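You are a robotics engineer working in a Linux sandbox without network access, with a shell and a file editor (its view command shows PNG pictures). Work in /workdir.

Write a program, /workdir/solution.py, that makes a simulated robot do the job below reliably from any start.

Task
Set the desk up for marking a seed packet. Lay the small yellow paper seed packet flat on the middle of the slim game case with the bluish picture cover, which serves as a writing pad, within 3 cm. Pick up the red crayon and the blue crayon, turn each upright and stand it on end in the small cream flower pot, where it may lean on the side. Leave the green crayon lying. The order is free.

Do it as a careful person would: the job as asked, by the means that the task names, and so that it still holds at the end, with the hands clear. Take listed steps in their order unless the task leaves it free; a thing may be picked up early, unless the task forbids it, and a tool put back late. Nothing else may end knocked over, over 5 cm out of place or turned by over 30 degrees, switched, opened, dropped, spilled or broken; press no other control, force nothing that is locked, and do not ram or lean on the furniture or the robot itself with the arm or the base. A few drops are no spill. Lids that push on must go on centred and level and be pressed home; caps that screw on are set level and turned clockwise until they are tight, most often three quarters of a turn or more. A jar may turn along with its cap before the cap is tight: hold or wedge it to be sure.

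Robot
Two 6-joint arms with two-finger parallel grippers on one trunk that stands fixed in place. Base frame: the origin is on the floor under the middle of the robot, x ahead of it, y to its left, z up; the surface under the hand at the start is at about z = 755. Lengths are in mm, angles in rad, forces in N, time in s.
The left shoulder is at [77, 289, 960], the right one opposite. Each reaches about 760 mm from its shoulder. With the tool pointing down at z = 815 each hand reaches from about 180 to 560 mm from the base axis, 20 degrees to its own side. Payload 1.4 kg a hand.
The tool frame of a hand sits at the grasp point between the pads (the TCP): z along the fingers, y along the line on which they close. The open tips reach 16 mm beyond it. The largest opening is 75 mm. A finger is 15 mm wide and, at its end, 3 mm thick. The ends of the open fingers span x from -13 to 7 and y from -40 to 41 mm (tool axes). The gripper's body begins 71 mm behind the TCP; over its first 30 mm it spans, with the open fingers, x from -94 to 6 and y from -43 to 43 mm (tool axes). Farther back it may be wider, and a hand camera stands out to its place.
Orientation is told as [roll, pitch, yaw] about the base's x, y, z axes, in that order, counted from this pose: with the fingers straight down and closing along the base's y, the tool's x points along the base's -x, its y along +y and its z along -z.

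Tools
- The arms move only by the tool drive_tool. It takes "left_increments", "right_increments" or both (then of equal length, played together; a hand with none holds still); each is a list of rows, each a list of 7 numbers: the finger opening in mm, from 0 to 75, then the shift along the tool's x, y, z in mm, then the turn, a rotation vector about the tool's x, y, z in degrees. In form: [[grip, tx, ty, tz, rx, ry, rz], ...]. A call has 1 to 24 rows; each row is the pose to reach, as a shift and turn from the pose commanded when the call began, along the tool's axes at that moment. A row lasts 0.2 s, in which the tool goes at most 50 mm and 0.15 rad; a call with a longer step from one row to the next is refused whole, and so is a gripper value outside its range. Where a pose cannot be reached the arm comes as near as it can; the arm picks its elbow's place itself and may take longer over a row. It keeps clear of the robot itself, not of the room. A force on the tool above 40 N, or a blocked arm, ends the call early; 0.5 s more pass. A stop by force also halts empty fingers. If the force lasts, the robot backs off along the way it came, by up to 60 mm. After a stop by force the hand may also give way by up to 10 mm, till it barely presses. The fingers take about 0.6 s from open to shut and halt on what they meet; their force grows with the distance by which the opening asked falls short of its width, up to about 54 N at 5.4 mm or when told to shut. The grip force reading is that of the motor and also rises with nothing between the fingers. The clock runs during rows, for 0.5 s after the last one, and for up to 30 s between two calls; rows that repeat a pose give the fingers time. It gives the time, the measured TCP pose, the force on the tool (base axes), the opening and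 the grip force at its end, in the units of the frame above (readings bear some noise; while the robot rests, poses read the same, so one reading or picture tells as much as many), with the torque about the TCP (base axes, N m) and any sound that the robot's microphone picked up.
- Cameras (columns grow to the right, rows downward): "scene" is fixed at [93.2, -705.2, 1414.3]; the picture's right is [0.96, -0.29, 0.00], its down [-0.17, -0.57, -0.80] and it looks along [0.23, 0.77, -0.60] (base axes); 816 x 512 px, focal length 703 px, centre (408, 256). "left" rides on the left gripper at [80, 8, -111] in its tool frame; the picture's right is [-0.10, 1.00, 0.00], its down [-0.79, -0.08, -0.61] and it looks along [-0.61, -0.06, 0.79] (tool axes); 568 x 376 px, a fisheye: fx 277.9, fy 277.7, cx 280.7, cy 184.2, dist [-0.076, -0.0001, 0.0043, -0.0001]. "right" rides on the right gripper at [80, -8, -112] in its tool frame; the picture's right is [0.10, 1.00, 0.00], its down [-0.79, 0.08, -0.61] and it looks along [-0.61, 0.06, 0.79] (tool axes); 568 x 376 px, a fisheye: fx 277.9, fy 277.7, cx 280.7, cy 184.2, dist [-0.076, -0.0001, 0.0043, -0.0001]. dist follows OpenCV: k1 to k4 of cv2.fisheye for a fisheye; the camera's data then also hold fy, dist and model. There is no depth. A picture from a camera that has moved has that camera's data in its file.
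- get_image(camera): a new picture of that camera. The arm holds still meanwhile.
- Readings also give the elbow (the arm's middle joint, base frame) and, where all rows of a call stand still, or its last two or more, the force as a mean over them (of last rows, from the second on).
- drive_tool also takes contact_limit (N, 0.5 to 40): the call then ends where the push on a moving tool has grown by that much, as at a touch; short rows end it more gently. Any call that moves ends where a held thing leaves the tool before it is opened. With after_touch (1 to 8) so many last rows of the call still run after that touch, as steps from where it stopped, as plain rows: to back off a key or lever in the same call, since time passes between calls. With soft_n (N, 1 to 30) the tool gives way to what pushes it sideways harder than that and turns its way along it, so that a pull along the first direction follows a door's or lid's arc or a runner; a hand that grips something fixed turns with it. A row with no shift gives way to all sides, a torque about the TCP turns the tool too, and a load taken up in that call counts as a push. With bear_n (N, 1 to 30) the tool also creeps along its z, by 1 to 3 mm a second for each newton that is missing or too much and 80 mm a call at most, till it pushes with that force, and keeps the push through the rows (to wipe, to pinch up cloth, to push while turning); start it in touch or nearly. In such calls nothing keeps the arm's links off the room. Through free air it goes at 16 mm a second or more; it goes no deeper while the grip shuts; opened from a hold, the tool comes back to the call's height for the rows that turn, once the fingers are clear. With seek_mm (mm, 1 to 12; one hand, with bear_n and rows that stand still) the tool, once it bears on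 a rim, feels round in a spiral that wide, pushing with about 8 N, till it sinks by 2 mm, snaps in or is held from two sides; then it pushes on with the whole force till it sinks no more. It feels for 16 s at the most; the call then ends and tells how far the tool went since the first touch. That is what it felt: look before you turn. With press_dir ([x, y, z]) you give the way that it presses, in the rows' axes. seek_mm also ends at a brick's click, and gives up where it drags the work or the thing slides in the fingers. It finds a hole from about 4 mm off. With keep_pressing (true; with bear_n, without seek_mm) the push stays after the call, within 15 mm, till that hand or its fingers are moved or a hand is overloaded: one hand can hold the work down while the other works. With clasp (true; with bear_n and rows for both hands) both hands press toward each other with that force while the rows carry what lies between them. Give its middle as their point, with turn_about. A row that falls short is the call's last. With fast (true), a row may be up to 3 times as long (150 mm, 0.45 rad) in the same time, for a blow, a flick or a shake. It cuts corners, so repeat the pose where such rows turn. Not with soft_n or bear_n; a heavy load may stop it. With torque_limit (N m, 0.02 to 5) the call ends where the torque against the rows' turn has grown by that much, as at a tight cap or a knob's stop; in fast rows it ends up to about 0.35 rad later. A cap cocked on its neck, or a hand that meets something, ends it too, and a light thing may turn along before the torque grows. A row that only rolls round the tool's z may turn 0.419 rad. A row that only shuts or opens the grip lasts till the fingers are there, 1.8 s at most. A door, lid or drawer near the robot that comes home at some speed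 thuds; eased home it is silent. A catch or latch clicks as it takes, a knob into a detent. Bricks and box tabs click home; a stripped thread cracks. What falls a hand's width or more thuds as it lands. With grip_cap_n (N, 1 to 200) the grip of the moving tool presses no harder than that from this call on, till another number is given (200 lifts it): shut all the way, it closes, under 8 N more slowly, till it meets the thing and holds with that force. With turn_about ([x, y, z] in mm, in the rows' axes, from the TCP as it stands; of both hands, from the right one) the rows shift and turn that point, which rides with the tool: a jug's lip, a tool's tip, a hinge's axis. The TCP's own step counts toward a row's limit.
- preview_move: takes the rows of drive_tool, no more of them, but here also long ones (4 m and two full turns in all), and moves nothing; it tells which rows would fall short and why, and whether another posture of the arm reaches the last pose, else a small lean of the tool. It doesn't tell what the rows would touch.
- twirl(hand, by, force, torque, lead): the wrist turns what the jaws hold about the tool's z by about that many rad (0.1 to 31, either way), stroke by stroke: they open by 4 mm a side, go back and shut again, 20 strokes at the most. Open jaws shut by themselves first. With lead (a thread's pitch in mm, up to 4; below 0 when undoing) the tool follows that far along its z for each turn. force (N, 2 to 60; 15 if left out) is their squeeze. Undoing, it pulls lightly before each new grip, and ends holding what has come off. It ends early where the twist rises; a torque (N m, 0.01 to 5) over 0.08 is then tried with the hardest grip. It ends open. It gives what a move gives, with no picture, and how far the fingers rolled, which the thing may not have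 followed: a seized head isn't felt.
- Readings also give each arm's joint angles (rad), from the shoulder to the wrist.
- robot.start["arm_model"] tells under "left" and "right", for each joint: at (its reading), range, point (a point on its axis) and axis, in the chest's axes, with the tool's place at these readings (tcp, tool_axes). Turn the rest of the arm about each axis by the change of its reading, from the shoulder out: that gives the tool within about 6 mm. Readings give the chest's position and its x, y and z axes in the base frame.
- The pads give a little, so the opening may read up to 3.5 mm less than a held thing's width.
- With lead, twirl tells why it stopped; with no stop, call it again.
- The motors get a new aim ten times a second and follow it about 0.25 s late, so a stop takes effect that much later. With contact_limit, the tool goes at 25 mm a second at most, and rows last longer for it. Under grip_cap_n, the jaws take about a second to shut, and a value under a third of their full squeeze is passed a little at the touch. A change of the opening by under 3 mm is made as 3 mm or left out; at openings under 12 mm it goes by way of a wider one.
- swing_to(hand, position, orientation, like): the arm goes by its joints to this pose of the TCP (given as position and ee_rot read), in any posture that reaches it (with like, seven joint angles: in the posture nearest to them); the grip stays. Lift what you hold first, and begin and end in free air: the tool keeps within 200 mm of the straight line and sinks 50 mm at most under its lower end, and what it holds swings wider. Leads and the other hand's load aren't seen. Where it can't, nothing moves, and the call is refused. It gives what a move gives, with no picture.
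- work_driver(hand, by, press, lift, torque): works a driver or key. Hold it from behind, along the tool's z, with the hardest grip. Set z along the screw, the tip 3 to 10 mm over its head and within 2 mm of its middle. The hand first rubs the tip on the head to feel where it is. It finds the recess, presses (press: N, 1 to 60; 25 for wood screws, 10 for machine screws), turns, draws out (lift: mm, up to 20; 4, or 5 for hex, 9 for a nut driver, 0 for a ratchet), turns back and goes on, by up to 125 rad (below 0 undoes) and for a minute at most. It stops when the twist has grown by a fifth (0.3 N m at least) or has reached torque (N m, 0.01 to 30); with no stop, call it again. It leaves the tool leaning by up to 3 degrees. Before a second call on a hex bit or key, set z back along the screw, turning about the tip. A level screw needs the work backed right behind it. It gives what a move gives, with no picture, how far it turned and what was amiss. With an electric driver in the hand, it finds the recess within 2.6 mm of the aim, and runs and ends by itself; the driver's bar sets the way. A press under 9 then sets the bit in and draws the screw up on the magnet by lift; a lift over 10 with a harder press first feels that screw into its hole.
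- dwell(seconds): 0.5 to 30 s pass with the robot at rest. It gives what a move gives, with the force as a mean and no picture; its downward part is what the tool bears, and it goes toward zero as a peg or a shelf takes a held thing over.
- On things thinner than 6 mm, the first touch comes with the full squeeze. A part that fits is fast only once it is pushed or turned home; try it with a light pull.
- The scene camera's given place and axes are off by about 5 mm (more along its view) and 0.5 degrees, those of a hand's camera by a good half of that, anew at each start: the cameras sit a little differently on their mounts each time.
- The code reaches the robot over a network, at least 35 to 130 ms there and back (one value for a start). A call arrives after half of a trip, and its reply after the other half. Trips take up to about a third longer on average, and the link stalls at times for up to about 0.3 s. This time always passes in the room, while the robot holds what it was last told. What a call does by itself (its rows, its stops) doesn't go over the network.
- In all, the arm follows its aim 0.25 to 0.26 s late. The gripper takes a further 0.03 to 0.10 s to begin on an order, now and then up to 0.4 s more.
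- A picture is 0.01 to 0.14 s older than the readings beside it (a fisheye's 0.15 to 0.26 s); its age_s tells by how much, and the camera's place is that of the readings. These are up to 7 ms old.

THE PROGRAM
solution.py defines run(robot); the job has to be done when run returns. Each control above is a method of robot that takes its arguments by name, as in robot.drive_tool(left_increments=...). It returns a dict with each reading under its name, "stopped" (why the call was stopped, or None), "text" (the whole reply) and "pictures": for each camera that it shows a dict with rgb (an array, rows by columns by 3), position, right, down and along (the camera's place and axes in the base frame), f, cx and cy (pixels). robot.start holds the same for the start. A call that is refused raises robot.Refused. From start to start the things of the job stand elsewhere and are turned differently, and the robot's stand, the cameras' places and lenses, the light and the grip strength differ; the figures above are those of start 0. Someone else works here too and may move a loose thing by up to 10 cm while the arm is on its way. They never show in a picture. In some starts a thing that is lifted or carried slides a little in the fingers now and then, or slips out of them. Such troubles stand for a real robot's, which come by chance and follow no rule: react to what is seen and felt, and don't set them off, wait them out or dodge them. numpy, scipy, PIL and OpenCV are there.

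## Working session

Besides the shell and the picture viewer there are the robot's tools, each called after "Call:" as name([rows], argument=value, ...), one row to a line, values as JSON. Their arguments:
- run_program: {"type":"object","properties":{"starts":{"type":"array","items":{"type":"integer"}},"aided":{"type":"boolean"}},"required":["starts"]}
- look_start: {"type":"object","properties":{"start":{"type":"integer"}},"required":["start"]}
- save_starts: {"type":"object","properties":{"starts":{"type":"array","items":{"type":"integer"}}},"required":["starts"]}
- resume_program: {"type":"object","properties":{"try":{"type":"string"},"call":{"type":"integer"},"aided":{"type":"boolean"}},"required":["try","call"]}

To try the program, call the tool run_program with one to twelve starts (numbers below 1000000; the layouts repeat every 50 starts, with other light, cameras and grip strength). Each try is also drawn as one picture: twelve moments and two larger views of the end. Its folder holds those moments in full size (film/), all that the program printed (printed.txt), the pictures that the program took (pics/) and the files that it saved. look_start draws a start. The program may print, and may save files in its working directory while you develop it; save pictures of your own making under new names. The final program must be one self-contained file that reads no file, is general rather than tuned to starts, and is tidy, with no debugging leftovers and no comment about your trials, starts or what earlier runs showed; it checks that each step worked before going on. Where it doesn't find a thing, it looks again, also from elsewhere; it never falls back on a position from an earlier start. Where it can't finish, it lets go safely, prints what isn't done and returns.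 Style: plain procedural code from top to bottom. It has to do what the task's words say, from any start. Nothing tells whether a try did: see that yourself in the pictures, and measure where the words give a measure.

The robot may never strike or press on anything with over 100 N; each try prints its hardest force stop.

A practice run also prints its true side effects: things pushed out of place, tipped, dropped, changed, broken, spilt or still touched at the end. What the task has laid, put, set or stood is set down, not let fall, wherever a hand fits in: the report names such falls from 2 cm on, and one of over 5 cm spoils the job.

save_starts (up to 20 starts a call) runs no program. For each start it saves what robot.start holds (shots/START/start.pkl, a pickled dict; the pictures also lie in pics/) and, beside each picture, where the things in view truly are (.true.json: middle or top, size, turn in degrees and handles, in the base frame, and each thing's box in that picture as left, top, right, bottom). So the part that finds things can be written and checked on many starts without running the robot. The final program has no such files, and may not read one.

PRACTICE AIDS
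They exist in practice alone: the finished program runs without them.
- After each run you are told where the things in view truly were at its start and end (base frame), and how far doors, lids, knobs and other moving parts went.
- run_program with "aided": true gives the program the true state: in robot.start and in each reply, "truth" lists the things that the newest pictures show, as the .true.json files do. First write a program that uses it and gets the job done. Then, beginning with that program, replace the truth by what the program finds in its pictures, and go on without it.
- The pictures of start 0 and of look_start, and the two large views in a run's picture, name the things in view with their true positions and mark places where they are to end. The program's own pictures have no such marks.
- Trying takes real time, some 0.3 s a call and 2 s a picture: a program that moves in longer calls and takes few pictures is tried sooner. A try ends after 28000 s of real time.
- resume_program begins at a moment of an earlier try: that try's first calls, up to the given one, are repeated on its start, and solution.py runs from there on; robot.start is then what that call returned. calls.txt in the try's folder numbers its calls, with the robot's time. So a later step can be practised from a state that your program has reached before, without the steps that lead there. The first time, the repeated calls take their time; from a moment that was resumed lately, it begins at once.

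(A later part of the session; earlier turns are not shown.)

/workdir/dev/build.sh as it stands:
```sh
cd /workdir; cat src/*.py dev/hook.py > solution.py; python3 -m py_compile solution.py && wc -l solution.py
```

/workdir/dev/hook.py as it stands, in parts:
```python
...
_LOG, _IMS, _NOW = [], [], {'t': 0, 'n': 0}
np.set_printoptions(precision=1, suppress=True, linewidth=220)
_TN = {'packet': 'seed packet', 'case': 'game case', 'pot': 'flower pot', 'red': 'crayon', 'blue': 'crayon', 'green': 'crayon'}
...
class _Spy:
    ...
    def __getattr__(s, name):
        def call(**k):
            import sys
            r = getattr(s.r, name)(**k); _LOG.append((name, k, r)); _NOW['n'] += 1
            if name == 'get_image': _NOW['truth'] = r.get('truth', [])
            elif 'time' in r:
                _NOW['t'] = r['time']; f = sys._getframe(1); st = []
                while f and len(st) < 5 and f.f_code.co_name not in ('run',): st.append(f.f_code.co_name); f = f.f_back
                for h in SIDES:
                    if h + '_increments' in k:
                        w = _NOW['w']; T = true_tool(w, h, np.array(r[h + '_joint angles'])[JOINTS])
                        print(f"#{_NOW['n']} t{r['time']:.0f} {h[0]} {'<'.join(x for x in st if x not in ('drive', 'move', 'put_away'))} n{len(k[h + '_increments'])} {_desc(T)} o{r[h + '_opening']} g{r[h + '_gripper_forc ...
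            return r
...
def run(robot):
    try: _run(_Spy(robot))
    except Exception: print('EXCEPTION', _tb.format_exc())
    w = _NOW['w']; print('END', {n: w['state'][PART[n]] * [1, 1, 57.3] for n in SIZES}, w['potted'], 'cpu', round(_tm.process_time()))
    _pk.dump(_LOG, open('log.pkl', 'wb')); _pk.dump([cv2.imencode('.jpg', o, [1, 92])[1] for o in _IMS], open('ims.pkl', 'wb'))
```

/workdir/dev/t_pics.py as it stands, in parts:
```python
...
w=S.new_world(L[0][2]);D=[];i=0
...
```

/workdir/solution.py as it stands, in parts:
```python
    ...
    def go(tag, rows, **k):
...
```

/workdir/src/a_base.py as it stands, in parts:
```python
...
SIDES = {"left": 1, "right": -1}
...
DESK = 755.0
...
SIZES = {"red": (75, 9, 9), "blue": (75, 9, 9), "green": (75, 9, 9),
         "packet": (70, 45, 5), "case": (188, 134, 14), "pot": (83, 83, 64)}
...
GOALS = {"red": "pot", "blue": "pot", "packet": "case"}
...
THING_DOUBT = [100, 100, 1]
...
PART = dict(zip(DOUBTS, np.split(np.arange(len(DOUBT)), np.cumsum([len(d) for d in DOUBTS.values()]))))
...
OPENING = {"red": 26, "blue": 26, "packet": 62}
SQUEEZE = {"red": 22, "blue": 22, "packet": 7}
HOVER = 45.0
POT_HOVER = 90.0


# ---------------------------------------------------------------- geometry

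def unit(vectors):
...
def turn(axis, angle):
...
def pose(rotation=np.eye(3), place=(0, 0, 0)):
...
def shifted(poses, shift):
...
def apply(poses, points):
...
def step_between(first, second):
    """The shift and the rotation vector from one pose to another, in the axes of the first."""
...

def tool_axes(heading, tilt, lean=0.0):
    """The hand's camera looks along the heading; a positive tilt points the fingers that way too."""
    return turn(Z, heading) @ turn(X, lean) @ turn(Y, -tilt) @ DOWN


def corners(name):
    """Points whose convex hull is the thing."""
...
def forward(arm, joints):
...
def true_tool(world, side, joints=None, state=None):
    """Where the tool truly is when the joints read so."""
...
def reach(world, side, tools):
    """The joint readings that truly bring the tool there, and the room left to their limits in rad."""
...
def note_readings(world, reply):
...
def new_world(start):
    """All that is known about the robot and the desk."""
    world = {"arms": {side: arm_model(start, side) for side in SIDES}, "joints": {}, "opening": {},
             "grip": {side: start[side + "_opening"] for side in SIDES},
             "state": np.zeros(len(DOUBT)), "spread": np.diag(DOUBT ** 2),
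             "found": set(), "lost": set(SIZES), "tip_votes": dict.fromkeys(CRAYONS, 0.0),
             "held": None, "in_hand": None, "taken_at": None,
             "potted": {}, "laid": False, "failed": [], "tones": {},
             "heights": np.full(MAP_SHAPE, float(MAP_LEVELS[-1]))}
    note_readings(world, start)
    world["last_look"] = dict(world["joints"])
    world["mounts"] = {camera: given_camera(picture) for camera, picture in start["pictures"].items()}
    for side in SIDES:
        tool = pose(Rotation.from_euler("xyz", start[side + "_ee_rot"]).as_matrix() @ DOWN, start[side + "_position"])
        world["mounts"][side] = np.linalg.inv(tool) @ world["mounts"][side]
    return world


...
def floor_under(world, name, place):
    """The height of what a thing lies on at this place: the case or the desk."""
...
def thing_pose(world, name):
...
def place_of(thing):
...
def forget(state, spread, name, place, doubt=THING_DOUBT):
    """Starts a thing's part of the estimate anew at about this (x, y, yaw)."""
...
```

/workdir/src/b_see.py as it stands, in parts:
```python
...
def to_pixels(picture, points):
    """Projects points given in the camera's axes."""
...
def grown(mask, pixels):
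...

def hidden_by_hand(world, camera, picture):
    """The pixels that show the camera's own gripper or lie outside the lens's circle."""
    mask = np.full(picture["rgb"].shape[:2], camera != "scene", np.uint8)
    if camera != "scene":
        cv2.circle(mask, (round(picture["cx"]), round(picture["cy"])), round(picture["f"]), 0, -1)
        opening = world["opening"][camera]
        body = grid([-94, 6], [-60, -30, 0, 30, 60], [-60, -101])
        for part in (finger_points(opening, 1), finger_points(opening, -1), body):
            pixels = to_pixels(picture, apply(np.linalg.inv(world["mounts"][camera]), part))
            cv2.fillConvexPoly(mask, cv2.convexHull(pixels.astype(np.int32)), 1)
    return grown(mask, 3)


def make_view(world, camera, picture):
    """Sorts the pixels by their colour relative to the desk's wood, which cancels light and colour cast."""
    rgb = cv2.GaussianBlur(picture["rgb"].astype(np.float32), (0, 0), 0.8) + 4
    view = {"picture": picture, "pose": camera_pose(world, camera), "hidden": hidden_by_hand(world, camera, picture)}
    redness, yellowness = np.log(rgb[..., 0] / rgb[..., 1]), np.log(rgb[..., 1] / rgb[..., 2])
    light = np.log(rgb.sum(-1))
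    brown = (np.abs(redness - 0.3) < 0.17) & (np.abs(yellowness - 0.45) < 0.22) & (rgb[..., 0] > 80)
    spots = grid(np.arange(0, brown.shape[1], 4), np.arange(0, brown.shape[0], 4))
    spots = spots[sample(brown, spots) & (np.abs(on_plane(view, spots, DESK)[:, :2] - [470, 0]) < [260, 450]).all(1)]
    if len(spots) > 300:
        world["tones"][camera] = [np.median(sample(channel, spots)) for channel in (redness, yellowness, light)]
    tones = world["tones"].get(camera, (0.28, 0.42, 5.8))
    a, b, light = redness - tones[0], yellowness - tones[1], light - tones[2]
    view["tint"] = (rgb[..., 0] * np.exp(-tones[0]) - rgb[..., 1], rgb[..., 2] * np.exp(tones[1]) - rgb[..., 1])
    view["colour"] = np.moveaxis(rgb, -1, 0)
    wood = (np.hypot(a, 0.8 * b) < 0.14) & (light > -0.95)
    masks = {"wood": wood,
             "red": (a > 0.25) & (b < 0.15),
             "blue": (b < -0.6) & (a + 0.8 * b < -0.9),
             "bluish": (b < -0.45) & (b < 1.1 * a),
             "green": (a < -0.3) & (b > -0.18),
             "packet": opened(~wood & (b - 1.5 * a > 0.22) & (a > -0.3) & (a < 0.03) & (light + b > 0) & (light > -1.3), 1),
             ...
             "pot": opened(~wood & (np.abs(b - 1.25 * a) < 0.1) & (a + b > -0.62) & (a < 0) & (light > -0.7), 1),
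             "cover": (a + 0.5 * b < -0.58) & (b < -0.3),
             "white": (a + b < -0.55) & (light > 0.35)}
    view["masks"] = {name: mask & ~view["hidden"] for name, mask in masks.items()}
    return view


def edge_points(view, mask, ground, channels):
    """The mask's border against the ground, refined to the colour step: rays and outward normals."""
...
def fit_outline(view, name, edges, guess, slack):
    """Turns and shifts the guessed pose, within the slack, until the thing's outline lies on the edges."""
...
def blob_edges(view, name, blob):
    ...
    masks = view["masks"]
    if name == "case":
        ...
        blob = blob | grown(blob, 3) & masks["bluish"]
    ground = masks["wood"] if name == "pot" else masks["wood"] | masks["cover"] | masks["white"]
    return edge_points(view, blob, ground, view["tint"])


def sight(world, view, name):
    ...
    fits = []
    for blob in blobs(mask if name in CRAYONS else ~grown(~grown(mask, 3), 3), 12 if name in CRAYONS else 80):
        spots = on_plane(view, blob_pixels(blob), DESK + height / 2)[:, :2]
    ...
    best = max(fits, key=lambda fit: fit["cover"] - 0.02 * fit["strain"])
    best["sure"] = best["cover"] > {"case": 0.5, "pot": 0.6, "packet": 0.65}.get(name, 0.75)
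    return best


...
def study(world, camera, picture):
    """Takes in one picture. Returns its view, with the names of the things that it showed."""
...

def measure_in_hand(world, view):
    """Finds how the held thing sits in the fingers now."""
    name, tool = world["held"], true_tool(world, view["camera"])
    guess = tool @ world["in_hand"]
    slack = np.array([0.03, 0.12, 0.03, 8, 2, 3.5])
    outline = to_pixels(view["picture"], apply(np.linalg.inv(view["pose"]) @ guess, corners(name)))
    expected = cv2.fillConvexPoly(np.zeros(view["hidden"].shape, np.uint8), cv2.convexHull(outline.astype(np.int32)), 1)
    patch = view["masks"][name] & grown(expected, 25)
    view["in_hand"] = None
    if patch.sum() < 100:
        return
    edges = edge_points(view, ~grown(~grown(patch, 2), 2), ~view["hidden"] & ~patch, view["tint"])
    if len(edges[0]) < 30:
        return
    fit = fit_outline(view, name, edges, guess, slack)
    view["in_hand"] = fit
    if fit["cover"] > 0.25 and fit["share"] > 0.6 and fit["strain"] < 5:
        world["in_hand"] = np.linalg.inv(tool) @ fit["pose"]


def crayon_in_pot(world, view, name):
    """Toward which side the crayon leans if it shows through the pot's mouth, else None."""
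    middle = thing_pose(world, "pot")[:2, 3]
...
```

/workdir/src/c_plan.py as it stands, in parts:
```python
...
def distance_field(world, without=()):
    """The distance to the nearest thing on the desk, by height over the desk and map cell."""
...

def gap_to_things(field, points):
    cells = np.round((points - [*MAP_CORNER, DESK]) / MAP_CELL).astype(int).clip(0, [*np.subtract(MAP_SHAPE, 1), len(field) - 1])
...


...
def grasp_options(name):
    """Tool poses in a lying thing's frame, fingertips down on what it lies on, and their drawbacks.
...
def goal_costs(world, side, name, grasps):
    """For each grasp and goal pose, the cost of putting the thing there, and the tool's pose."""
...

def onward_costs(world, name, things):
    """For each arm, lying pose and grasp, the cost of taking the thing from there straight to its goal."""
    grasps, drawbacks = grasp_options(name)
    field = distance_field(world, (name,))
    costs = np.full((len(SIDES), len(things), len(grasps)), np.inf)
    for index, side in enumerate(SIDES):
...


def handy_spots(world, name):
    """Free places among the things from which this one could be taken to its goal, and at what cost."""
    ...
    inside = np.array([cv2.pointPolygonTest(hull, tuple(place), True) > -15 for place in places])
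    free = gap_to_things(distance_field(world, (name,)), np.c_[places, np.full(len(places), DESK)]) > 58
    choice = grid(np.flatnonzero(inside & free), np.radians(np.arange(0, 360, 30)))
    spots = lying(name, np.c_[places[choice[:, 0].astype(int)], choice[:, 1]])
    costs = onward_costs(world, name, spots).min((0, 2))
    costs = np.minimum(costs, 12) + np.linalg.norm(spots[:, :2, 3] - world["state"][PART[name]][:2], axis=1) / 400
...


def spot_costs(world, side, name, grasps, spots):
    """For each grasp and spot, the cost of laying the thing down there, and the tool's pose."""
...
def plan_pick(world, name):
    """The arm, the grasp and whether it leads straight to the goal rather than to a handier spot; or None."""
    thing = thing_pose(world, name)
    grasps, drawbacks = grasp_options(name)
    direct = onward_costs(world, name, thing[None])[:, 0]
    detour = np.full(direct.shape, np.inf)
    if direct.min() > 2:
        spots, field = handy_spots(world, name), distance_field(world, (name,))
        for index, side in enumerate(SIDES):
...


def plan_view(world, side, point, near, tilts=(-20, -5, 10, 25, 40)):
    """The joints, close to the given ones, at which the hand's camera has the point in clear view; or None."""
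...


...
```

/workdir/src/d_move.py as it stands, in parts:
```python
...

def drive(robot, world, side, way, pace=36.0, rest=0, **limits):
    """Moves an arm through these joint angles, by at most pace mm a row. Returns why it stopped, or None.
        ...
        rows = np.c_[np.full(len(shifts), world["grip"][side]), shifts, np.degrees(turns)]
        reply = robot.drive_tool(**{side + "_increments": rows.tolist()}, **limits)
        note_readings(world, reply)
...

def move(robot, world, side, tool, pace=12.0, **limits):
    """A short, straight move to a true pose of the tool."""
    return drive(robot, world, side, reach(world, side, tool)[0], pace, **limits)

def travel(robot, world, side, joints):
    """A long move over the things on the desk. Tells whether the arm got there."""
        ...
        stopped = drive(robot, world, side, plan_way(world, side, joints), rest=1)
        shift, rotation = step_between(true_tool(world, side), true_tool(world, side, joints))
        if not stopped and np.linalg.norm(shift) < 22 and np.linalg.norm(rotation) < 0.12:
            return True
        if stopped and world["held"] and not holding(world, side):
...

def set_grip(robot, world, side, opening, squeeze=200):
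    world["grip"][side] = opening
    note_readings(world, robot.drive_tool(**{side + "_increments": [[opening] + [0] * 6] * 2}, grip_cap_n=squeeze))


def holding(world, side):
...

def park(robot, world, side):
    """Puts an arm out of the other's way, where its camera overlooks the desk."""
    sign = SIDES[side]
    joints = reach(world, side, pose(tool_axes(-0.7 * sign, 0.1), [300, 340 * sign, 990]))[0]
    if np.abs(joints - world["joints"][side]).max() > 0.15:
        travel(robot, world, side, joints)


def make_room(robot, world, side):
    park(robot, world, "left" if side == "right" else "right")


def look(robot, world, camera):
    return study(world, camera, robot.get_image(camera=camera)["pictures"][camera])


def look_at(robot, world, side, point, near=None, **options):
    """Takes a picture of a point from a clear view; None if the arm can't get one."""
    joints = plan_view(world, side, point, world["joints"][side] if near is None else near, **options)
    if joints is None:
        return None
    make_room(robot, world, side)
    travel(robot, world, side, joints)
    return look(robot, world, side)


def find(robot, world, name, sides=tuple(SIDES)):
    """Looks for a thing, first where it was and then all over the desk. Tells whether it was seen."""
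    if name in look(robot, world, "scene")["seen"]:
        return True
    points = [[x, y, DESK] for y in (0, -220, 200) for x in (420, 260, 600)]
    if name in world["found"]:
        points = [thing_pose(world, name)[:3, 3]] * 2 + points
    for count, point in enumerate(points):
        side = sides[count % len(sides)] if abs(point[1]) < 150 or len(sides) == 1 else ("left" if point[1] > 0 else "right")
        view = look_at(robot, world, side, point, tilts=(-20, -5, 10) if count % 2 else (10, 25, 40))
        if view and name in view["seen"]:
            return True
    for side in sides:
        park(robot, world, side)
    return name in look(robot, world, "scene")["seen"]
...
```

View /tmp/a.png

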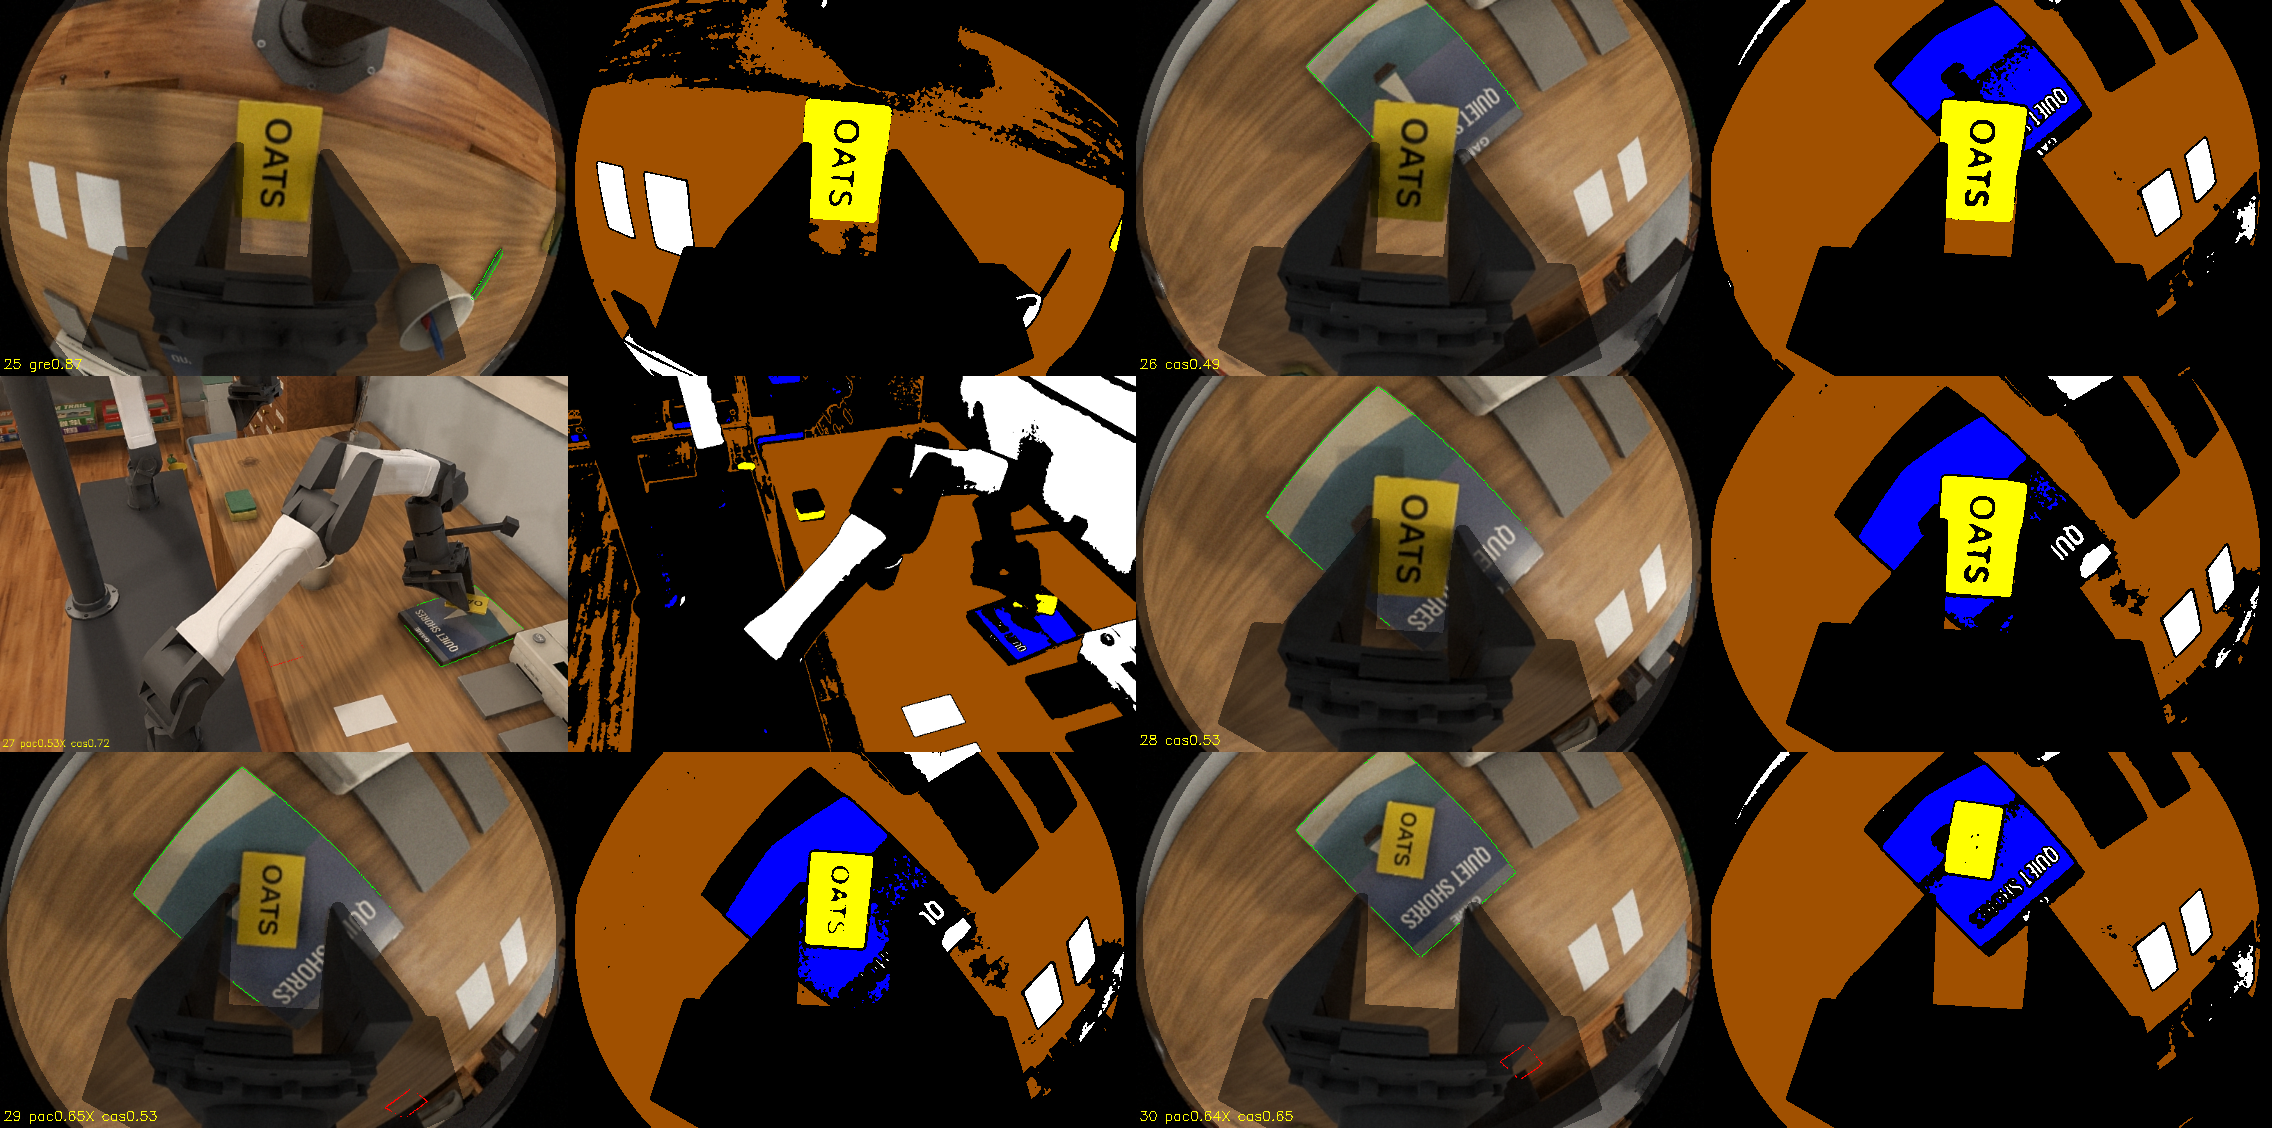

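```bash
cd /workdir && python3 - <<'E'
def sub(f,a,b,c=1):
    s=open(f).read(); assert s.count(a)>=1,(f,a); open(f,'w').write(s.replace(a,b) if c==0 else s.replace(a,b,c))
A,B,C,D='src/a_base.py','src/b_see.py','src/c_plan.py','src/d_move.py'
sub(B,'''             "cover": (a + 0.5 * b < -0.58) & (b < -0.3),
''','')
sub(B,'''masks["wood"] | masks["cover"] | masks["white"]''','''masks["wood"] | masks["ground"]''')
sub(B,'''             "white": (a + b < -0.55) & (light > 0.35)}
''','''             "ground": (a + b < -0.55) & (light > 0.35)}
    if "case" not in world["lost"]:
        masks["ground"] |= silhouette(view, "case", thing_pose(world, "case"))
''')
sub(B,'''{"case": 0.5, "pot": 0.6, "packet": 0.65}''','''{"case": 0.5, "pot": 0.6}''')
sub(B,'''def hidden_by_hand(''','''def silhouette(view, name, thing):
    pixels = to_pixels(view["picture"], apply(np.linalg.inv(view["pose"]) @ thing, corners(name)))
    mask = np.zeros(view["hidden"].shape, np.uint8)
    return cv2.fillConvexPoly(mask, cv2.convexHull(pixels.astype(np.int32)), 1) > 0


def hidden_by_hand(''')
s=open(B).read()
i=s.index('def measure_in_hand');j=s.index('def crayon_in_pot')
s=s[:i]+'''def measure_in_hand(world, view):
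    """Finds how the held thing sits in the fingers now; it may have slid or swung."""
    name, tool = world["held"], true_tool(world, view["camera"])
    slack = np.array([0.03, 0.12, 0.03, 10, 2, 3.5])
    pads = world["in_hand"][:3, :3].T @ (12 * Z - world["in_hand"][:3, 3])
    guesses = [tool @ world["in_hand"] @ pose(turn(Y, swing), pads - turn(Y, swing) @ pads)
               for swing in (0, -0.3, 0.3, -0.6, 0.6)]
    patch = view["masks"][name] & grown(np.any([silhouette(view, name, guess) for guess in guesses], 0), 25)
    view["in_hand"] = None
    if patch.sum() < 100:
        return
    edges = edge_points(view, closed(patch, 2), ~view["hidden"] & ~patch, view["tint"])
    if len(edges[0]) < 30:
        return
    fits = [fit_outline(view, name, edges, guess, slack) for guess in guesses]
    fit = fits[np.argmax([fit["share"] - 0.01 * fit["strain"] ** 2 - 0.03 * index for index, fit in enumerate(fits)])]
    view["in_hand"] = fit
    if fit["cover"] > 0.25 and fit["share"] > 0.6 and fit["strain"] < 5:
        world["in_hand"] = np.linalg.inv(tool) @ fit["pose"]


'''+s[j:]
s=s.replace('''def silhouette(''','''def closed(mask, pixels):
    return ~grown(~grown(mask, pixels), pixels)


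def silhouette(''',1).replace('~grown(~grown(mask, 3), 3)','closed(mask, 3)')
open(B,'w').write(s)

s=open(D).read()
i=s.index('def park(');
s=s[:i]+'''def park(robot, world, side):
    """Puts an arm out of the other's way, high over its own side of the desk."""
    sign = SIDES[side]
    joints = reach(world, side, pose(tool_axes(-0.7 * sign, 0.1), [235, 440 * sign, 1000]))[0]
    if np.abs(joints - world["joints"][side]).max() > 0.15:
        travel(robot, world, side, joints)


def make_room(robot, world, side):
    park(robot, world, "left" if side == "right" else "right")


def nearer_arm(point):
    return "left" if point[1] > 0 else "right"


def look(robot, world, camera):
    return study(world, camera, robot.get_image(camera=camera)["pictures"][camera])


def look_at(robot, world, side, point, near=None, tilts=STEEP + SLANTED):
    """Takes a picture of a point from a clear view, or from where the arm is if it has none."""
    joints = plan_view(world, side, point, world["joints"][side] if near is None else near, tilts)
    if joints is not None:
        make_room(robot, world, side)
        travel(robot, world, side, joints)
    return look(robot, world, side)


def find(robot, world, name, arm=None):
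    """Looks for a thing, first where it was and then all over the desk. Tells whether it was seen."""
    world["lost"].add(name)
    points = [[x, y, DESK] for y in (0, -220, 200) for x in (420, 260, 600)]
    if name in world["found"]:
        points = [thing_pose(world, name)[:3, 3]] * 2 + points
    look(robot, world, "scene")
    for count, point in enumerate(points):
        if name in world["lost"]:
            side = arm or (nearer_arm(point) if abs(point[1]) > 150 else list(SIDES)[count % 2])
            look_at(robot, world, side, point, tilts=SLANTED if count % 2 else STEEP)
    if name in world["lost"]:
        for side in SIDES:
            park(robot, world, side)
        look(robot, world, "scene")
    return name not in world["lost"]


def approach(robot, world, side, tool, heights):
    """Comes down over a pose in steps, each of which takes up the error that the last one left."""
    return not any(move(robot, world, side, shifted(tool, height * Z)) for height in heights)


def touch_down(robot, world, side, tool, rows):
    """Lets the tool sink until it bears lightly on something. Returns how far above the pose that is."""
    down = forward(world["arms"][side], world["joints"][side])[:3, :3].T @ -Z
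    stand_still(robot, world, side, rows, bear_n=1.5, press_dir=down.tolist())
    return true_tool(world, side)[2, 3] - tool[2, 3]


def rise(robot, world, side, height):
    """Goes straight up. The joints' friction may swallow much of a first, short lift."""
    goal = shifted(true_tool(world, side), height * Z)
    for _ in range(2):
        if true_tool(world, side)[2, 3] < goal[2, 3] - 12:
            move(robot, world, side, goal, pace=14.0, rest=1)
'''
s=s.replace('''def set_grip(robot, world, side, opening, squeeze=200):
    world["grip"][side] = opening
    note_readings(world, robot.drive_tool(**{side + "_increments": [[opening] + [0] * 6] * 2}, grip_cap_n=squeeze))
''','''def stand_still(robot, world, side, rows, **limits):
    increments = [[world["grip"][side]] + [0] * 6] * rows
    note_readings(world, robot.drive_tool(**{side + "_increments": increments}, **limits))


def set_grip(robot, world, side, opening, squeeze=200):
    world["grip"][side] = opening
    stand_still(robot, world, side, 2, grip_cap_n=squeeze)
''')
s=s.replace('pace=36.0, rest=0, **limits):','pace=36.0, rest=0):').replace('rows.tolist()}, **limits)','rows.tolist()})')
s=s.replace('pace=12.0, **limits):','pace=12.0, rest=0):').replace('[0], pace, **limits)','[0], pace, rest)')
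open(D,'w').write(s)
sub(C,'def plan_view(world, side, point, near, tilts=(-20, -5, 10, 25, 40)):','def plan_view(world, side, point, near, tilts):')
sub(A,'POT_HOVER = 90.0\n','POT_HOVER = 90.0\n\n# Tilts of the hand, in degrees, from which its camera looks at a place.\nSTEEP, SLANTED = (-20, -5), (10, 25, 40)\n')
sub(C,'''def gap_to_things(''','''def field_around(world, name):
    """The distance field without a thing and without the case if the thing lies on it."""
    on_case = floor_under(world, name, world["state"][PART[name]]) > DESK
    return distance_field(world, (name, "case") if on_case else (name,))


def gap_to_things(''')
sub(C,'''    field = distance_field(world, (name,))
    costs = np.full((len(SIDES)''','''    costs = np.full((len(SIDES)''')
sub(C,'def onward_costs(world, name, things):','def onward_costs(world, name, things, field):')
sub(C,'''    free = gap_to_things(distance_field(world, (name,)), np.c_''','''    field = distance_field(world, (name,))
    free = gap_to_things(field, np.c_''')
sub(C,'onward_costs(world, name, spots).min','onward_costs(world, name, spots, field).min')
sub(C,'''    thing = thing_pose(world, name)
    grasps, drawbacks = grasp_options(name)
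    direct = onward_costs(world, name, thing[None])[:, 0]''','''    thing, field = thing_pose(world, name), field_around(world, name)
    grasps, drawbacks = grasp_options(name)
    direct = onward_costs(world, name, thing[None], field)[:, 0]''')
sub(C,'spots, field = handy_spots(world, name), distance_field(world, (name,))','spots = handy_spots(world, name)')
E
cat > src/e_task.py <<'E'

# ---------------------------------------------------------------- the job

def let_go(robot, world, side, opening, doubt=THING_DOUBT):
    """Opens the fingers. The thing is then taken to lie, within this doubt, under where it was held."""
    name = world["held"]
    forget(world["state"], world["spread"], name, place_of(true_tool(world, side) @ world["in_hand"]), doubt)
    world["held"] = None
    set_grip(robot, world, side, opening)


def see_again(robot, world, side, name):
    """Makes sure where a thing under the hand lies. Tells whether it is still in that hand's view."""
    if name in look(robot, world, side)["seen"]:
        return True
    find(robot, world, name)
    return False


def come_over(robot, world, name, side, grasp):
    """Brings the open hand over a thing. Returns the tool's pose for the grasp, or None if a new plan is needed."""
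    make_room(robot, world, side)
    world["grip"][side] = OPENING[name]
    planned = thing_pose(world, name) @ grasp
    if not travel(robot, world, side, reach(world, side, shifted(planned, HOVER * Z))[0]):
        world["failed"].append((side, planned))
        return None
    for _ in range(3):
        if not see_again(robot, world, side, name):
            return None
        tool = thing_pose(world, name) @ grasp
        shift, rotation = step_between(planned, tool)
        if np.linalg.norm(shift) > 25 or np.linalg.norm(rotation) > 0.2:
            return None
        if np.linalg.norm((true_tool(world, side) - tool)[:2, 3]) < 12:
            break
        move(robot, world, side, shifted(tool, HOVER * Z), rest=1)
    return tool


def pick_up(robot, world, name, side, grasp):
    """Takes a lying thing and lifts it. Tells whether it is in the fingers."""
    tool = come_over(robot, world, name, side, grasp)
    if tool is None:
        return False
    if approach(robot, world, side, tool, (28, 19, 13, 9)):
        above = touch_down(robot, world, side, tool, 8)
        aside = step_between(tool, true_tool(world, side))[0][1]
        print(f"DEV touch above {above:.1f} aside {aside:.1f}")
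        if above < 12 and abs(aside) < 7:
            set_grip(robot, world, side, 0, SQUEEZE[name])
            along = (np.linalg.inv(thing_pose(world, name)) @ true_tool(world, side))[0, 3] - grasp[0, 3]
            world["held"], world["in_hand"] = name, np.linalg.inv(shifted(grasp, along * X))
            world["taken_at"] = true_tool(world, side)
            if holding(world, side):
                rise(robot, world, side, HOVER)
            if holding(world, side):
                measure_in_hand(world, look(robot, world, side))
                return True
            let_go(robot, world, side, OPENING[name])
    world["failed"].append((side, tool))
    rise(robot, world, side, tool[2, 3] + HOVER - true_tool(world, side)[2, 3])
    see_again(robot, world, side, name)
    return False


def lay_down(robot, world, side, tool):
    """Sets the held thing down under the hand and lets go. Tells whether it stayed in the fingers till then."""
    name = world["held"]
    if not approach(robot, world, side, tool, (24, 12)):
        return False
    above = touch_down(robot, world, side, tool, 12)
    print(f"DEV lay above {above:.1f}")
    let_go(robot, world, side, OPENING[name], doubt=(10, 10, 0.2))
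    rise(robot, world, side, HOVER + 10)
    see_again(robot, world, side, name)
    return True


def lay_aside(robot, world, side):
    """Lays the held thing on a free spot from which it is easier to take to its goal, or else back."""
    name = world["held"]
    costs, tools = spot_costs(world, side, name, np.linalg.inv(world["in_hand"])[None], handy_spots(world, name))
    choices = [tools[0, costs.argmin()]] if np.isfinite(costs).any() else []
    for tool in [*choices, world["taken_at"]]:
        if holding(world, side) and travel(robot, world, side, reach(world, side, shifted(tool, HOVER * Z))[0]):
            look(robot, world, side)
            if lay_down(robot, world, side, tool):
                return


def best_goal(world, side):
    """The tool's pose for letting the held thing go at its goal, or None."""
    costs, tools = goal_costs(world, side, world["held"], np.linalg.inv(world["in_hand"])[None])
    costs = costs[0] + 0.5 * np.linalg.norm(reach(world, side, tools[0])[0] - world["joints"][side], axis=1)
    return tools[0, costs.argmin()] if np.isfinite(costs.min()) else None


def carry_to_goal(robot, world, side):
    """Brings the held thing over its goal as just seen. Returns the tool's pose for letting go, or None."""
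    goal = GOALS[world["held"]]
    height = POT_HOVER if goal == "pot" else HOVER
    seen = set()
    for _ in range(8):
        tool = best_goal(world, side)
        if tool is None or not holding(world, side):
            return None
        over = reach(world, side, shifted(tool, height * Z))[0]
        shift, rotation = step_between(shifted(tool, height * Z), true_tool(world, side))
        if goal in seen and np.linalg.norm(shift) < 25 and np.linalg.norm(rotation) < 0.35:
            return tool
        if goal in seen:
            if not travel(robot, world, side, over):
                world["failed"].append((side, tool))
            seen = look(robot, world, "scene")["seen"]
            view = look(robot, world, side)
        else:
            view = look_at(robot, world, side, thing_pose(world, goal)[:3, 3], over)
            if goal not in view["seen"] and holding(world, side):
                if not find(robot, world, goal, side):
                    return None
                view, seen = look(robot, world, side), {goal}
        seen = seen | view["seen"]
        measure_in_hand(world, view)
    return None


def stand_in_pot(robot, world, side, tool):
    """Lowers the held crayon till it stands in the pot, lets go and draws the fingers back."""
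    name = world["held"]
    if not approach(robot, world, side, tool, (POT_HOVER - 14, 50, 25, 10)):
        return
    above = touch_down(robot, world, side, tool, 7)
    print(f"DEV pot above {above:.1f}")
    let_go(robot, world, side, 22)
    world["lost"].add(name)
    move(robot, world, side, true_tool(world, side) @ pose(place=[-10, 0, -45]), pace=8.0)
    rise(robot, world, side, 40)


def check_pot(robot, world, side):
    """Looks into the pot and notes which of the crayons that don't lie on the desk stand in it."""
    missing, potted = world["lost"] & {"red", "blue"}, {}
    for tilts in (STEEP, SLANTED, STEEP):
        view = look_at(robot, world, side, thing_pose(world, "pot")[:3, 3], tilts=tilts)
        if "pot" not in view["seen"]:
            find(robot, world, "pot")
            continue
        for name in missing:
            toward = crayon_in_pot(world, view, name)
            if toward is not None:
                potted[name] = toward
        if missing & world["lost"] <= set(potted):
            break
    world["potted"] = potted


def check_case(robot, world, side):
    """Looks whether the packet lies on the middle of the case."""
    seen = look_at(robot, world, side, thing_pose(world, "case")[:3, 3])["seen"]
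    both = all(name in seen or find(robot, world, name) for name in ("case", "packet"))
    offset = np.linalg.norm((thing_pose(world, "packet") - thing_pose(world, "case"))[:2, 3])
    world["laid"] = both and offset < 20


def put_away(robot, world, name):
    """One go at bringing a thing to its goal, or to a handier spot first."""
    if not all(thing not in world["lost"] or find(robot, world, thing) for thing in (GOALS[name], name)):
        if GOALS[name] == "pot" and "pot" not in world["lost"]:
            check_pot(robot, world, "left" if world["tries"][name] % 2 else "right")
        return
    plan = plan_pick(world, name)
    print("DEV plan", name, plan and (plan[0], plan[2]), world["dev_plan"])
    if plan is None:
        world["lost"].add(name)
        return
    side, grasp, direct = plan
    if not pick_up(robot, world, name, side, grasp):
        return
    tool = carry_to_goal(robot, world, side) if direct else None
    if tool is not None and name == "packet":
        if lay_down(robot, world, side, tool):
            check_case(robot, world, side)
    elif tool is not None:
        stand_in_pot(robot, world, side, tool)
    if world["held"] and holding(world, side):
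        lay_aside(robot, world, side)
    free_hand(robot, world, side)
    if name in world["lost"] and GOALS[name] == "pot":
        check_pot(robot, world, side)


def free_hand(robot, world, side):
    """Ends a hold that has gone wrong. What is still in the fingers is lowered till it rests."""
    name = world["held"]
    if name:
        for _ in range(4):
            if holding(world, side):
                touch_down(robot, world, side, true_tool(world, side), 24)
        let_go(robot, world, side, OPENING[name])
        world["lost"].add(name)
        rise(robot, world, side, HOVER)


def left_to_do(world):
    return [name for name in GOALS if not (world["laid"] if name == "packet" else name in world["potted"])]


def do_job(robot, world):
    for camera in ("scene", *SIDES):
        study(world, camera, robot.start["pictures"][camera])
    for side in SIDES:
        park(robot, world, side)
    look(robot, world, "scene")
    for name in SIZES:
        if name in world["lost"]:
            find(robot, world, name)
    while left_to_do(world):
        name = min(left_to_do(world), key=world["tries"].get)
        if world["tries"][name] == MOST_TRIES:
            return
        world["tries"][name] += 1
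        put_away(robot, world, name)
        if not left_to_do(world):
            check_case(robot, world, nearer_arm(world["state"][PART["case"]]))
            check_pot(robot, world, nearer_arm(world["state"][PART["pot"]]))


def run(robot):
    world = new_world(robot.start)
    try:
        do_job(robot, world)
    except robot.Refused as refusal:
        print("The robot refused a move:", refusal)
        for side in SIDES:
            if world["grip"][side] == 0:
                free_hand(robot, world, side)
    for side in SIDES:
        park(robot, world, side)
    for name in left_to_do(world):
        print("Not done:", "the seed packet isn't on the middle of the game case." if name == "packet"
              else f"the {name} crayon doesn't stand in the flower pot.")
E
sed -i 's/"potted": {}, "laid": False, "failed": \[\], "tones": {},/"potted": {}, "laid": False, "tries": dict.fromkeys(GOALS, 0), "failed": [], "tones": {},/; s/^POT_HOVER = 90.0/POT_HOVER = 90.0\nMOST_TRIES = 8/' src/a_base.py
python3 - <<'E'
s=open('/workdir/dev/hook.py').read()
s=s.replace("np.set_printoptions(","_OUT = open('log.txt', 'w'); _print = print\ndef print(*a):\n    _print(*a, file=_OUT); _OUT.flush()\n    if a and str(a[0]).startswith(('EXC', 'Not done', 'The robot', 'END')): _print(*a)\nnp.set_printoptions(",1)
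s=s.replace("'drive', 'move', 'put_away'","'drive', 'move', 'put_away', 'stand_still'").replace("('run',)","('run', 'do_job')")
s=s.replace("'SHORT' if 'short' in r['text'] else ''","'SHORT ' + r['text'][r['text'].find('(row'):][:70] if 'short' in r['text'] else ''")
s=s.replace("{n: w['state'][PART[n]] * [1, 1, 57.3] for n in SIZES}, w['potted'],","w['tries'], 'failed', len(w['failed']),")
open('/workdir/dev/hook.py','w').write(s)
E
sh dev/build.sh; python3 dev/t_pics.py 007_start0 "[29,30]" packet,ground,wood; python3 dev/t_shots.py "range(35)" 2>&1 | cut -c1-190 | tail -40
```

```text
1217 solution.py
15  | s: red1.01 blu1.04 gre0.89 pac1.15 cas1.15 pot0.98 | l: red1.04 blu0.87 gre1.03 pac0.88 pot0.54 | r: red0.86 blu0.81 gre0.31 pac1.00 cas0.40 pot0.89 0.4s
      red[-1.4 -1.3 -0.6] blu[ 2.2 -1.5 -0.9] gre[-1.1 -1.1  0.4] pac[ 3.5 -3.   0. ] cas[ 4.9 -3.7 -0.5] pot[ 3.9 -1.3  0. ]
16  | s: red0.90 blu0.60X gre0.56X pac1.06 cas1.04 pot1.03 | l: red0.77 blu0.39X gre0.95 pac1.04 cas0.54 pot0.49X | r: red0.92 blu0.95 gre0.94 pac0.90 cas0.80 pot0.34 0.6s
      red[ 3.2 -2.6  0.1] blu[-0.1  6.7  0.1] gre[ 0.3  2.5 -1.1] pac[ 2.8 -2.5 -0.4] cas[ 3.4 -2.3 -0.1] pot[ 2.2 -1.4  0. ]
17  | s: red0.99 blu1.10 gre1.10 pac1.02 cas1.10 pot1.06 | l: red0.88 blu1.11 gre0.98 pac1.02 pot1.01 | r: red0.84 blu0.86 gre0.83 pac0.30 pot0.94 0.7s
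      red[ 5.1 -3.3 -0. ] blu[ 4.6 -4.7  0.6] gre[-1.6 -1.4  0.1] pac[ 7.4 -4.1  0.3] cas[10.8 -4.4 -0.2] pot[ 5.7 -1.5  0. ]
18  | s: red0.81 blu0.85 gre0.78 pac1.10 cas0.83 pot1.05 | l: red1.03 blu0.92 gre0.53 pac1.05 pot0.34 | r: red0.98 blu0.81 gre0.81 pac0.85 cas0.52 pot0.39 0.5s
      red[-6.1 -3.6  0.5] blu[-5.1 -7.3 -0.3] gre[-11.   -7.3   0.2] pac[-5.3 -7.  -0. ] cas[-5.8 -6.7  0.3] pot[-5.9 -6.3  0. ]
19  | s: red0.64X blu1.01 gre1.09 pac1.10 cas0.55 pot0.98 | l: red0.98 blu0.86 gre0.76 pac0.78 cas0.32 pot0.99 | r: red1.05 blu1.01 pac0.54 pot0.74 0.8s
      red[ 4.1 -3.5  1.4] blu[ 1.8 -6.5  1. ] gre[-0.7 -4.   0. ] pac[ 4.  -8.3  0.8] cas[ 8.9 -5.8  0.3] pot[ 0.5 -3.9  0. ]
20  | s: red0.94 blu0.99 gre1.02 pac0.73X cas1.13 pot1.06 | l: red0.98 blu0.81 gre1.05 pac1.03 cas0.67 pot0.36X | r: red0.50 blu0.75 gre0.86 pac0.99 cas0.35 0.8s
      red[-8.2 -4.3  1.1] blu[-8.5  0.7  0.5] gre[-13.5   2.9   0.8] pac[-9.4 -1.7  0.4] cas[-5.9  0.5  0.2] pot[-7.9  1.6  0. ]
21  | s: red0.89 blu0.82 gre0.97 pac1.10 cas1.00 pot1.05 | l: red0.77 blu1.04 gre0.96 pac1.09 pot0.71 | r: red0.96 blu0.98 gre0.92 pac1.03 cas0.35 pot0.89 0.9s
      red[-4.6 -7.1  1.3] blu[ -6.  -10.4   0.6] gre[-10.1  -9.7   0.3] pac[ -1.3 -13.5   0.9] cas[ 0.6 -8.7  0.7] pot[-8.7 -8.8  0. ]
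22  | s: red0.99 blu0.97 gre1.06 pac0.69X cas1.06 pot1.06 | l: red0.80 blu0.88 gre1.03 pac1.08 pot1.02 | r: red1.01 blu0.96 gre0.94 pac0.90 cas0.43 pot0.55 0.6s
      red[-0.4 -4.5 -0.6] blu[-1.1 -3.4 -0.5] gre[-0.6  0.7 -0.3] pac[-1.1 -5.  -0.6] cas[ 8.4 -4.  -0.3] pot[ 4.3 -0.7  0. ]
23  | s: red0.95 blu0.94 gre0.65X pac1.10 cas0.76 pot0.98 | l: red0.96 blu0.88 gre1.07 pac0.88 pot0.56 | r: red1.09 blu1.00 gre0.83 pac1.07 cas0.40 0.6s
      red[2.8 0.7 0.6] blu[-3.  -4.1  0.6] gre[-5.8 -2.5  1.3] pac[ 3.9 -1.4  0.3] cas[ 5.5 -1.8  0.5] pot[5.  0.3 0. ]
24  | s: red1.06 blu1.10 gre1.07 pac1.01 cas0.70 pot1.05 | l: red0.94 blu0.89 gre1.01 pac0.92 pot1.02 | r: red1.00 blu0.57 gre0.96 pac0.98 cas0.36X pot0.85 0.9s
      red[ 2.5 -6.8  0.1] blu[ 1.9 -5.4  0.4] gre[ 1.2 -3.8 -0.1] pac[ 2.5 -7.6 -0.5] cas[ 4.  -7.7 -0.3] pot[ 1.4 -6.5  0. ]
25  | s: red0.85 blu0.88 gre1.10 pac0.91 cas0.91 pot1.09 | l: red1.03 blu1.00 gre0.62X pac0.86 | r: red0.95 blu0.91 gre0.93 pac1.03 cas0.39 pot0.54 0.8s
      red[ 4.7 -7.7  0.4] blu[ 5.7 -4.7  0.3] gre[ 5.6 -2.   0.8] pac[ 6.5 -6.2  0.3] cas[ 7.5 -2.4  0.1] pot[ 5.6 -1.   0. ]
26  | s: red1.01 blu0.84 gre0.96 pac0.85 cas1.12 pot1.08 | l: red1.01 blu1.03 gre1.02 pac0.97 cas0.49 pot0.99 | r: red0.99 blu0.93 gre1.01 pac0.65 cas0.72 pot0.59 0.5s
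      red[-5.  -0.4  1.1] blu[-9.6  1.8  1.2] gre[-11.4   2.3   1.4] pac[-3.9  1.1  1.4] cas[-4.3  3.9  1. ] pot[-9.4  5.4  0. ]
27  | s: red0.60X gre0.37X pac1.01 cas0.90 pot1.02 | l: red0.87 blu0.96 gre0.99 pac1.08 cas0.57 | r: red1.00 blu0.80 gre0.91 pac0.96 cas0.38 pot0.84 0.6s
      red[-10.1   0.6   0.4] blu[-9.6  0.9 -0.5] gre[-10.9   2.6  -0.8] pac[-9.8 -2.4  0.3] cas[-9.  -0.6  0.2] pot[-10.7  -1.4   0. ]
28  | s: red1.08 blu1.15 gre1.08 pac0.77 cas0.36X pot0.46X | l: red0.99 gre1.00 pac0.73 cas0.94 pot0.42X | r: red1.02 blu0.69X gre0.88 pac0.53 cas0.55 pot0.51X 0.6s
      red[-2.  -6.3  2.1] blu[-1.2 -5.6  0.5] gre[-9.9 -5.   1.7] pac[  1.8 -11.9   1.3] cas[ 4.4 -3.4  1.9] NO-pot
29  | s: red0.97 blu0.91 gre1.06 pac0.99 cas0.96 pot1.04 | l: red0.87 blu0.97 gre0.73 pac0.89 pot0.96 | r: red0.88 blu0.93 gre0.72 pac1.03 cas0.43 pot0.88 0.6s
      red[-4.6  1.3 -0.1] blu[-2.2  4.2 -0. ] gre[-8.5  0.3 -0.5] pac[-2.5 -2.2  0.4] cas[-2.4 -3.  -0.6] pot[-2.4 -0.1  0. ]
30  | s: blu0.77 gre0.72X pac1.02 cas1.00 pot1.10 | l: red0.89 blu1.02 gre1.02 pac0.87 cas0.39 pot0.61 | r: red0.87 blu1.02 gre0.94 pac1.03 cas0.34X pot0.41 0.9s
      red[-11.8  -0.9  -0.1] blu[-11.4   3.   -0.6] gre[-11.7   9.4  -0.8] pac[-9.6 -3.7  1.1] cas[-9.8 -2.6  0.2] pot[-10.3   2.7   0. ]
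31  | s: red0.97 blu1.12 gre1.06 pac0.63X cas0.98 pot0.55X | l: red0.83 blu1.11 gre0.89 pac0.84 pot0.71 | r: red0.94 blu0.88 gre0.97 pac0.95 pot0.90 0.5s
      red[ 0.8 -9.2 -0.3] blu[-0.4 -5.3 -0.3] gre[-0.9 -5.3  0.1] pac[ 1.2 -8.9  0.8] cas[ 1.1 -4.9  0. ] pot[ 0.9 -6.7  0. ]
32  | s: red1.05 blu1.04 gre1.08 pac1.09 pot1.07 | l: red0.86 blu1.01 gre0.97 pac0.90 cas0.75 pot0.99 | r: red1.06 blu0.91 gre0.96 pac1.08 cas0.44 pot0.63 0.7s
      red[-5.  -2.9  0.5] blu[-4.7 -0.8  0.7] gre[-4.6  0.   0.1] pac[-3.2 -5.5  0.7] cas[ 1.4 -4.7 -0.1] pot[-0.7  1.2  0. ]
33  | s: red1.03 blu0.76 gre0.94 pac1.05 cas0.93X | l: red0.36 blu0.60 gre0.68 pac0.88 pot1.00 | r: red0.80 blu0.43 gre0.99 pac1.03 pot0.95 0.5s
      red[-8.1  2.2  0.5] blu[-8.7 -0.7 -0.1] gre[-15.2   3.9   0.2] pac[-6.2  0.4  0.3] NO-case pot[-8.   4.8  0. ]
34  | s: red1.10 blu0.78 gre1.09 pac1.09 cas1.19 pot0.81 | l: blu0.92 gre0.91 pac0.59 pot0.74 | r: red0.96 blu1.04 gre0.88 pac1.08 pot0.38 0.5s
      red[-15.7 -14.4   1. ] blu[ -7.7 -15.3   0.7] gre[-16.1 -12.5   1.1] pac[ -9.1 -17.8   1.3] cas[-10.  -10.6   0.2] pot[ -9.5 -11.2   0. ]
```

```bash
cd /workdir && python3 - <<'E'
s=open('src/e_task.py').read()
i=s.index('def carry_to_goal');j=s.index('def stand_in_pot')
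s=s[:i]+'''def carry_to_goal(robot, world, side):
    """Brings the held thing over its goal as just seen. Returns the tool's pose for letting go, or None."""
    goal = GOALS[world["held"]]
    in_view = False
    for _ in range(8):
        tool = best_goal(world, side)
        if tool is None or goal in world["lost"] or not holding(world, side):
            return None
        over = shifted(tool, (POT_HOVER if goal == "pot" else HOVER) * Z)
        if in_view and near_to(true_tool(world, side), over, 25, 0.35):
            return tool
        if in_view:
            if not travel(robot, world, side, reach(world, side, over)[0]):
                world["failed"].append((side, tool))
            look(robot, world, "scene")
            view = look(robot, world, side)
        else:
            view = look_at(robot, world, side, thing_pose(world, goal)[:3, 3], reach(world, side, over)[0])
        measure_in_hand(world, view)
        in_view = goal in view["seen"] or in_view and hides_wood(world, view, goal) \\
            or holding(world, side) and find(robot, world, goal, side)
    return None


'''+s[j:]
s=s.replace('''        shift, rotation = step_between(planned, tool)
        if np.linalg.norm(shift) > 25 or np.linalg.norm(rotation) > 0.2:
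''','''        if not near_to(planned, tool, 25, 0.2):
''')
s=s.replace('''check_pot(robot, world, "left" if world["tries"][name] % 2 else "right")''','''check_pot(robot, world, nearer_arm(world["state"][PART["pot"]]))''')
open('src/e_task.py','w').write(s)
s=open('src/a_base.py').read()
s=s.replace('''def tool_axes(''','''def near_to(first, second, distance, angle):
    shift, rotation = step_between(first, second)
    return np.linalg.norm(shift) < distance and np.linalg.norm(rotation) < angle


def tool_axes(''',1)
open('src/a_base.py','w').write(s)
s=open('src/d_move.py').read()
s=s.replace('''        shift, rotation = step_between(true_tool(world, side), true_tool(world, side, joints))
        if not stopped and np.linalg.norm(shift) < 22 and np.linalg.norm(rotation) < 0.12:
''','''        if not stopped and near_to(true_tool(world, side), true_tool(world, side, joints), 22, 0.12):
''')
open('src/d_move.py','w').write(s)
s=open('src/b_see.py').read()
s=s.replace('''def crayon_in_pot(''','''def hides_wood(world, view, name):
    """Tells whether something covers the desk just where this thing should be."""
    expected = silhouette(view, name, thing_pose(world, name)) & ~view["hidden"]
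    return expected.sum() > 1500 and view["masks"]["wood"][expected].mean() < 0.1


def crayon_in_pot(''',1)
open('src/b_see.py','w').write(s)
E
sh dev/build.sh
cat > dev/brief.sh <<'E'
for d in runs/$1*; do echo "== $d"; grep -E "DEV|SHORT|STOP|SOUND|find|free_hand|EXC|Not done|cost [0-9]+ \{" $d/log.txt | grep -v "pic [012]\]" | sed 's/np.float64//g; s/np\.//g' | cut -c1-${2:-150}; done
E
```

```text
1221 solution.py
```

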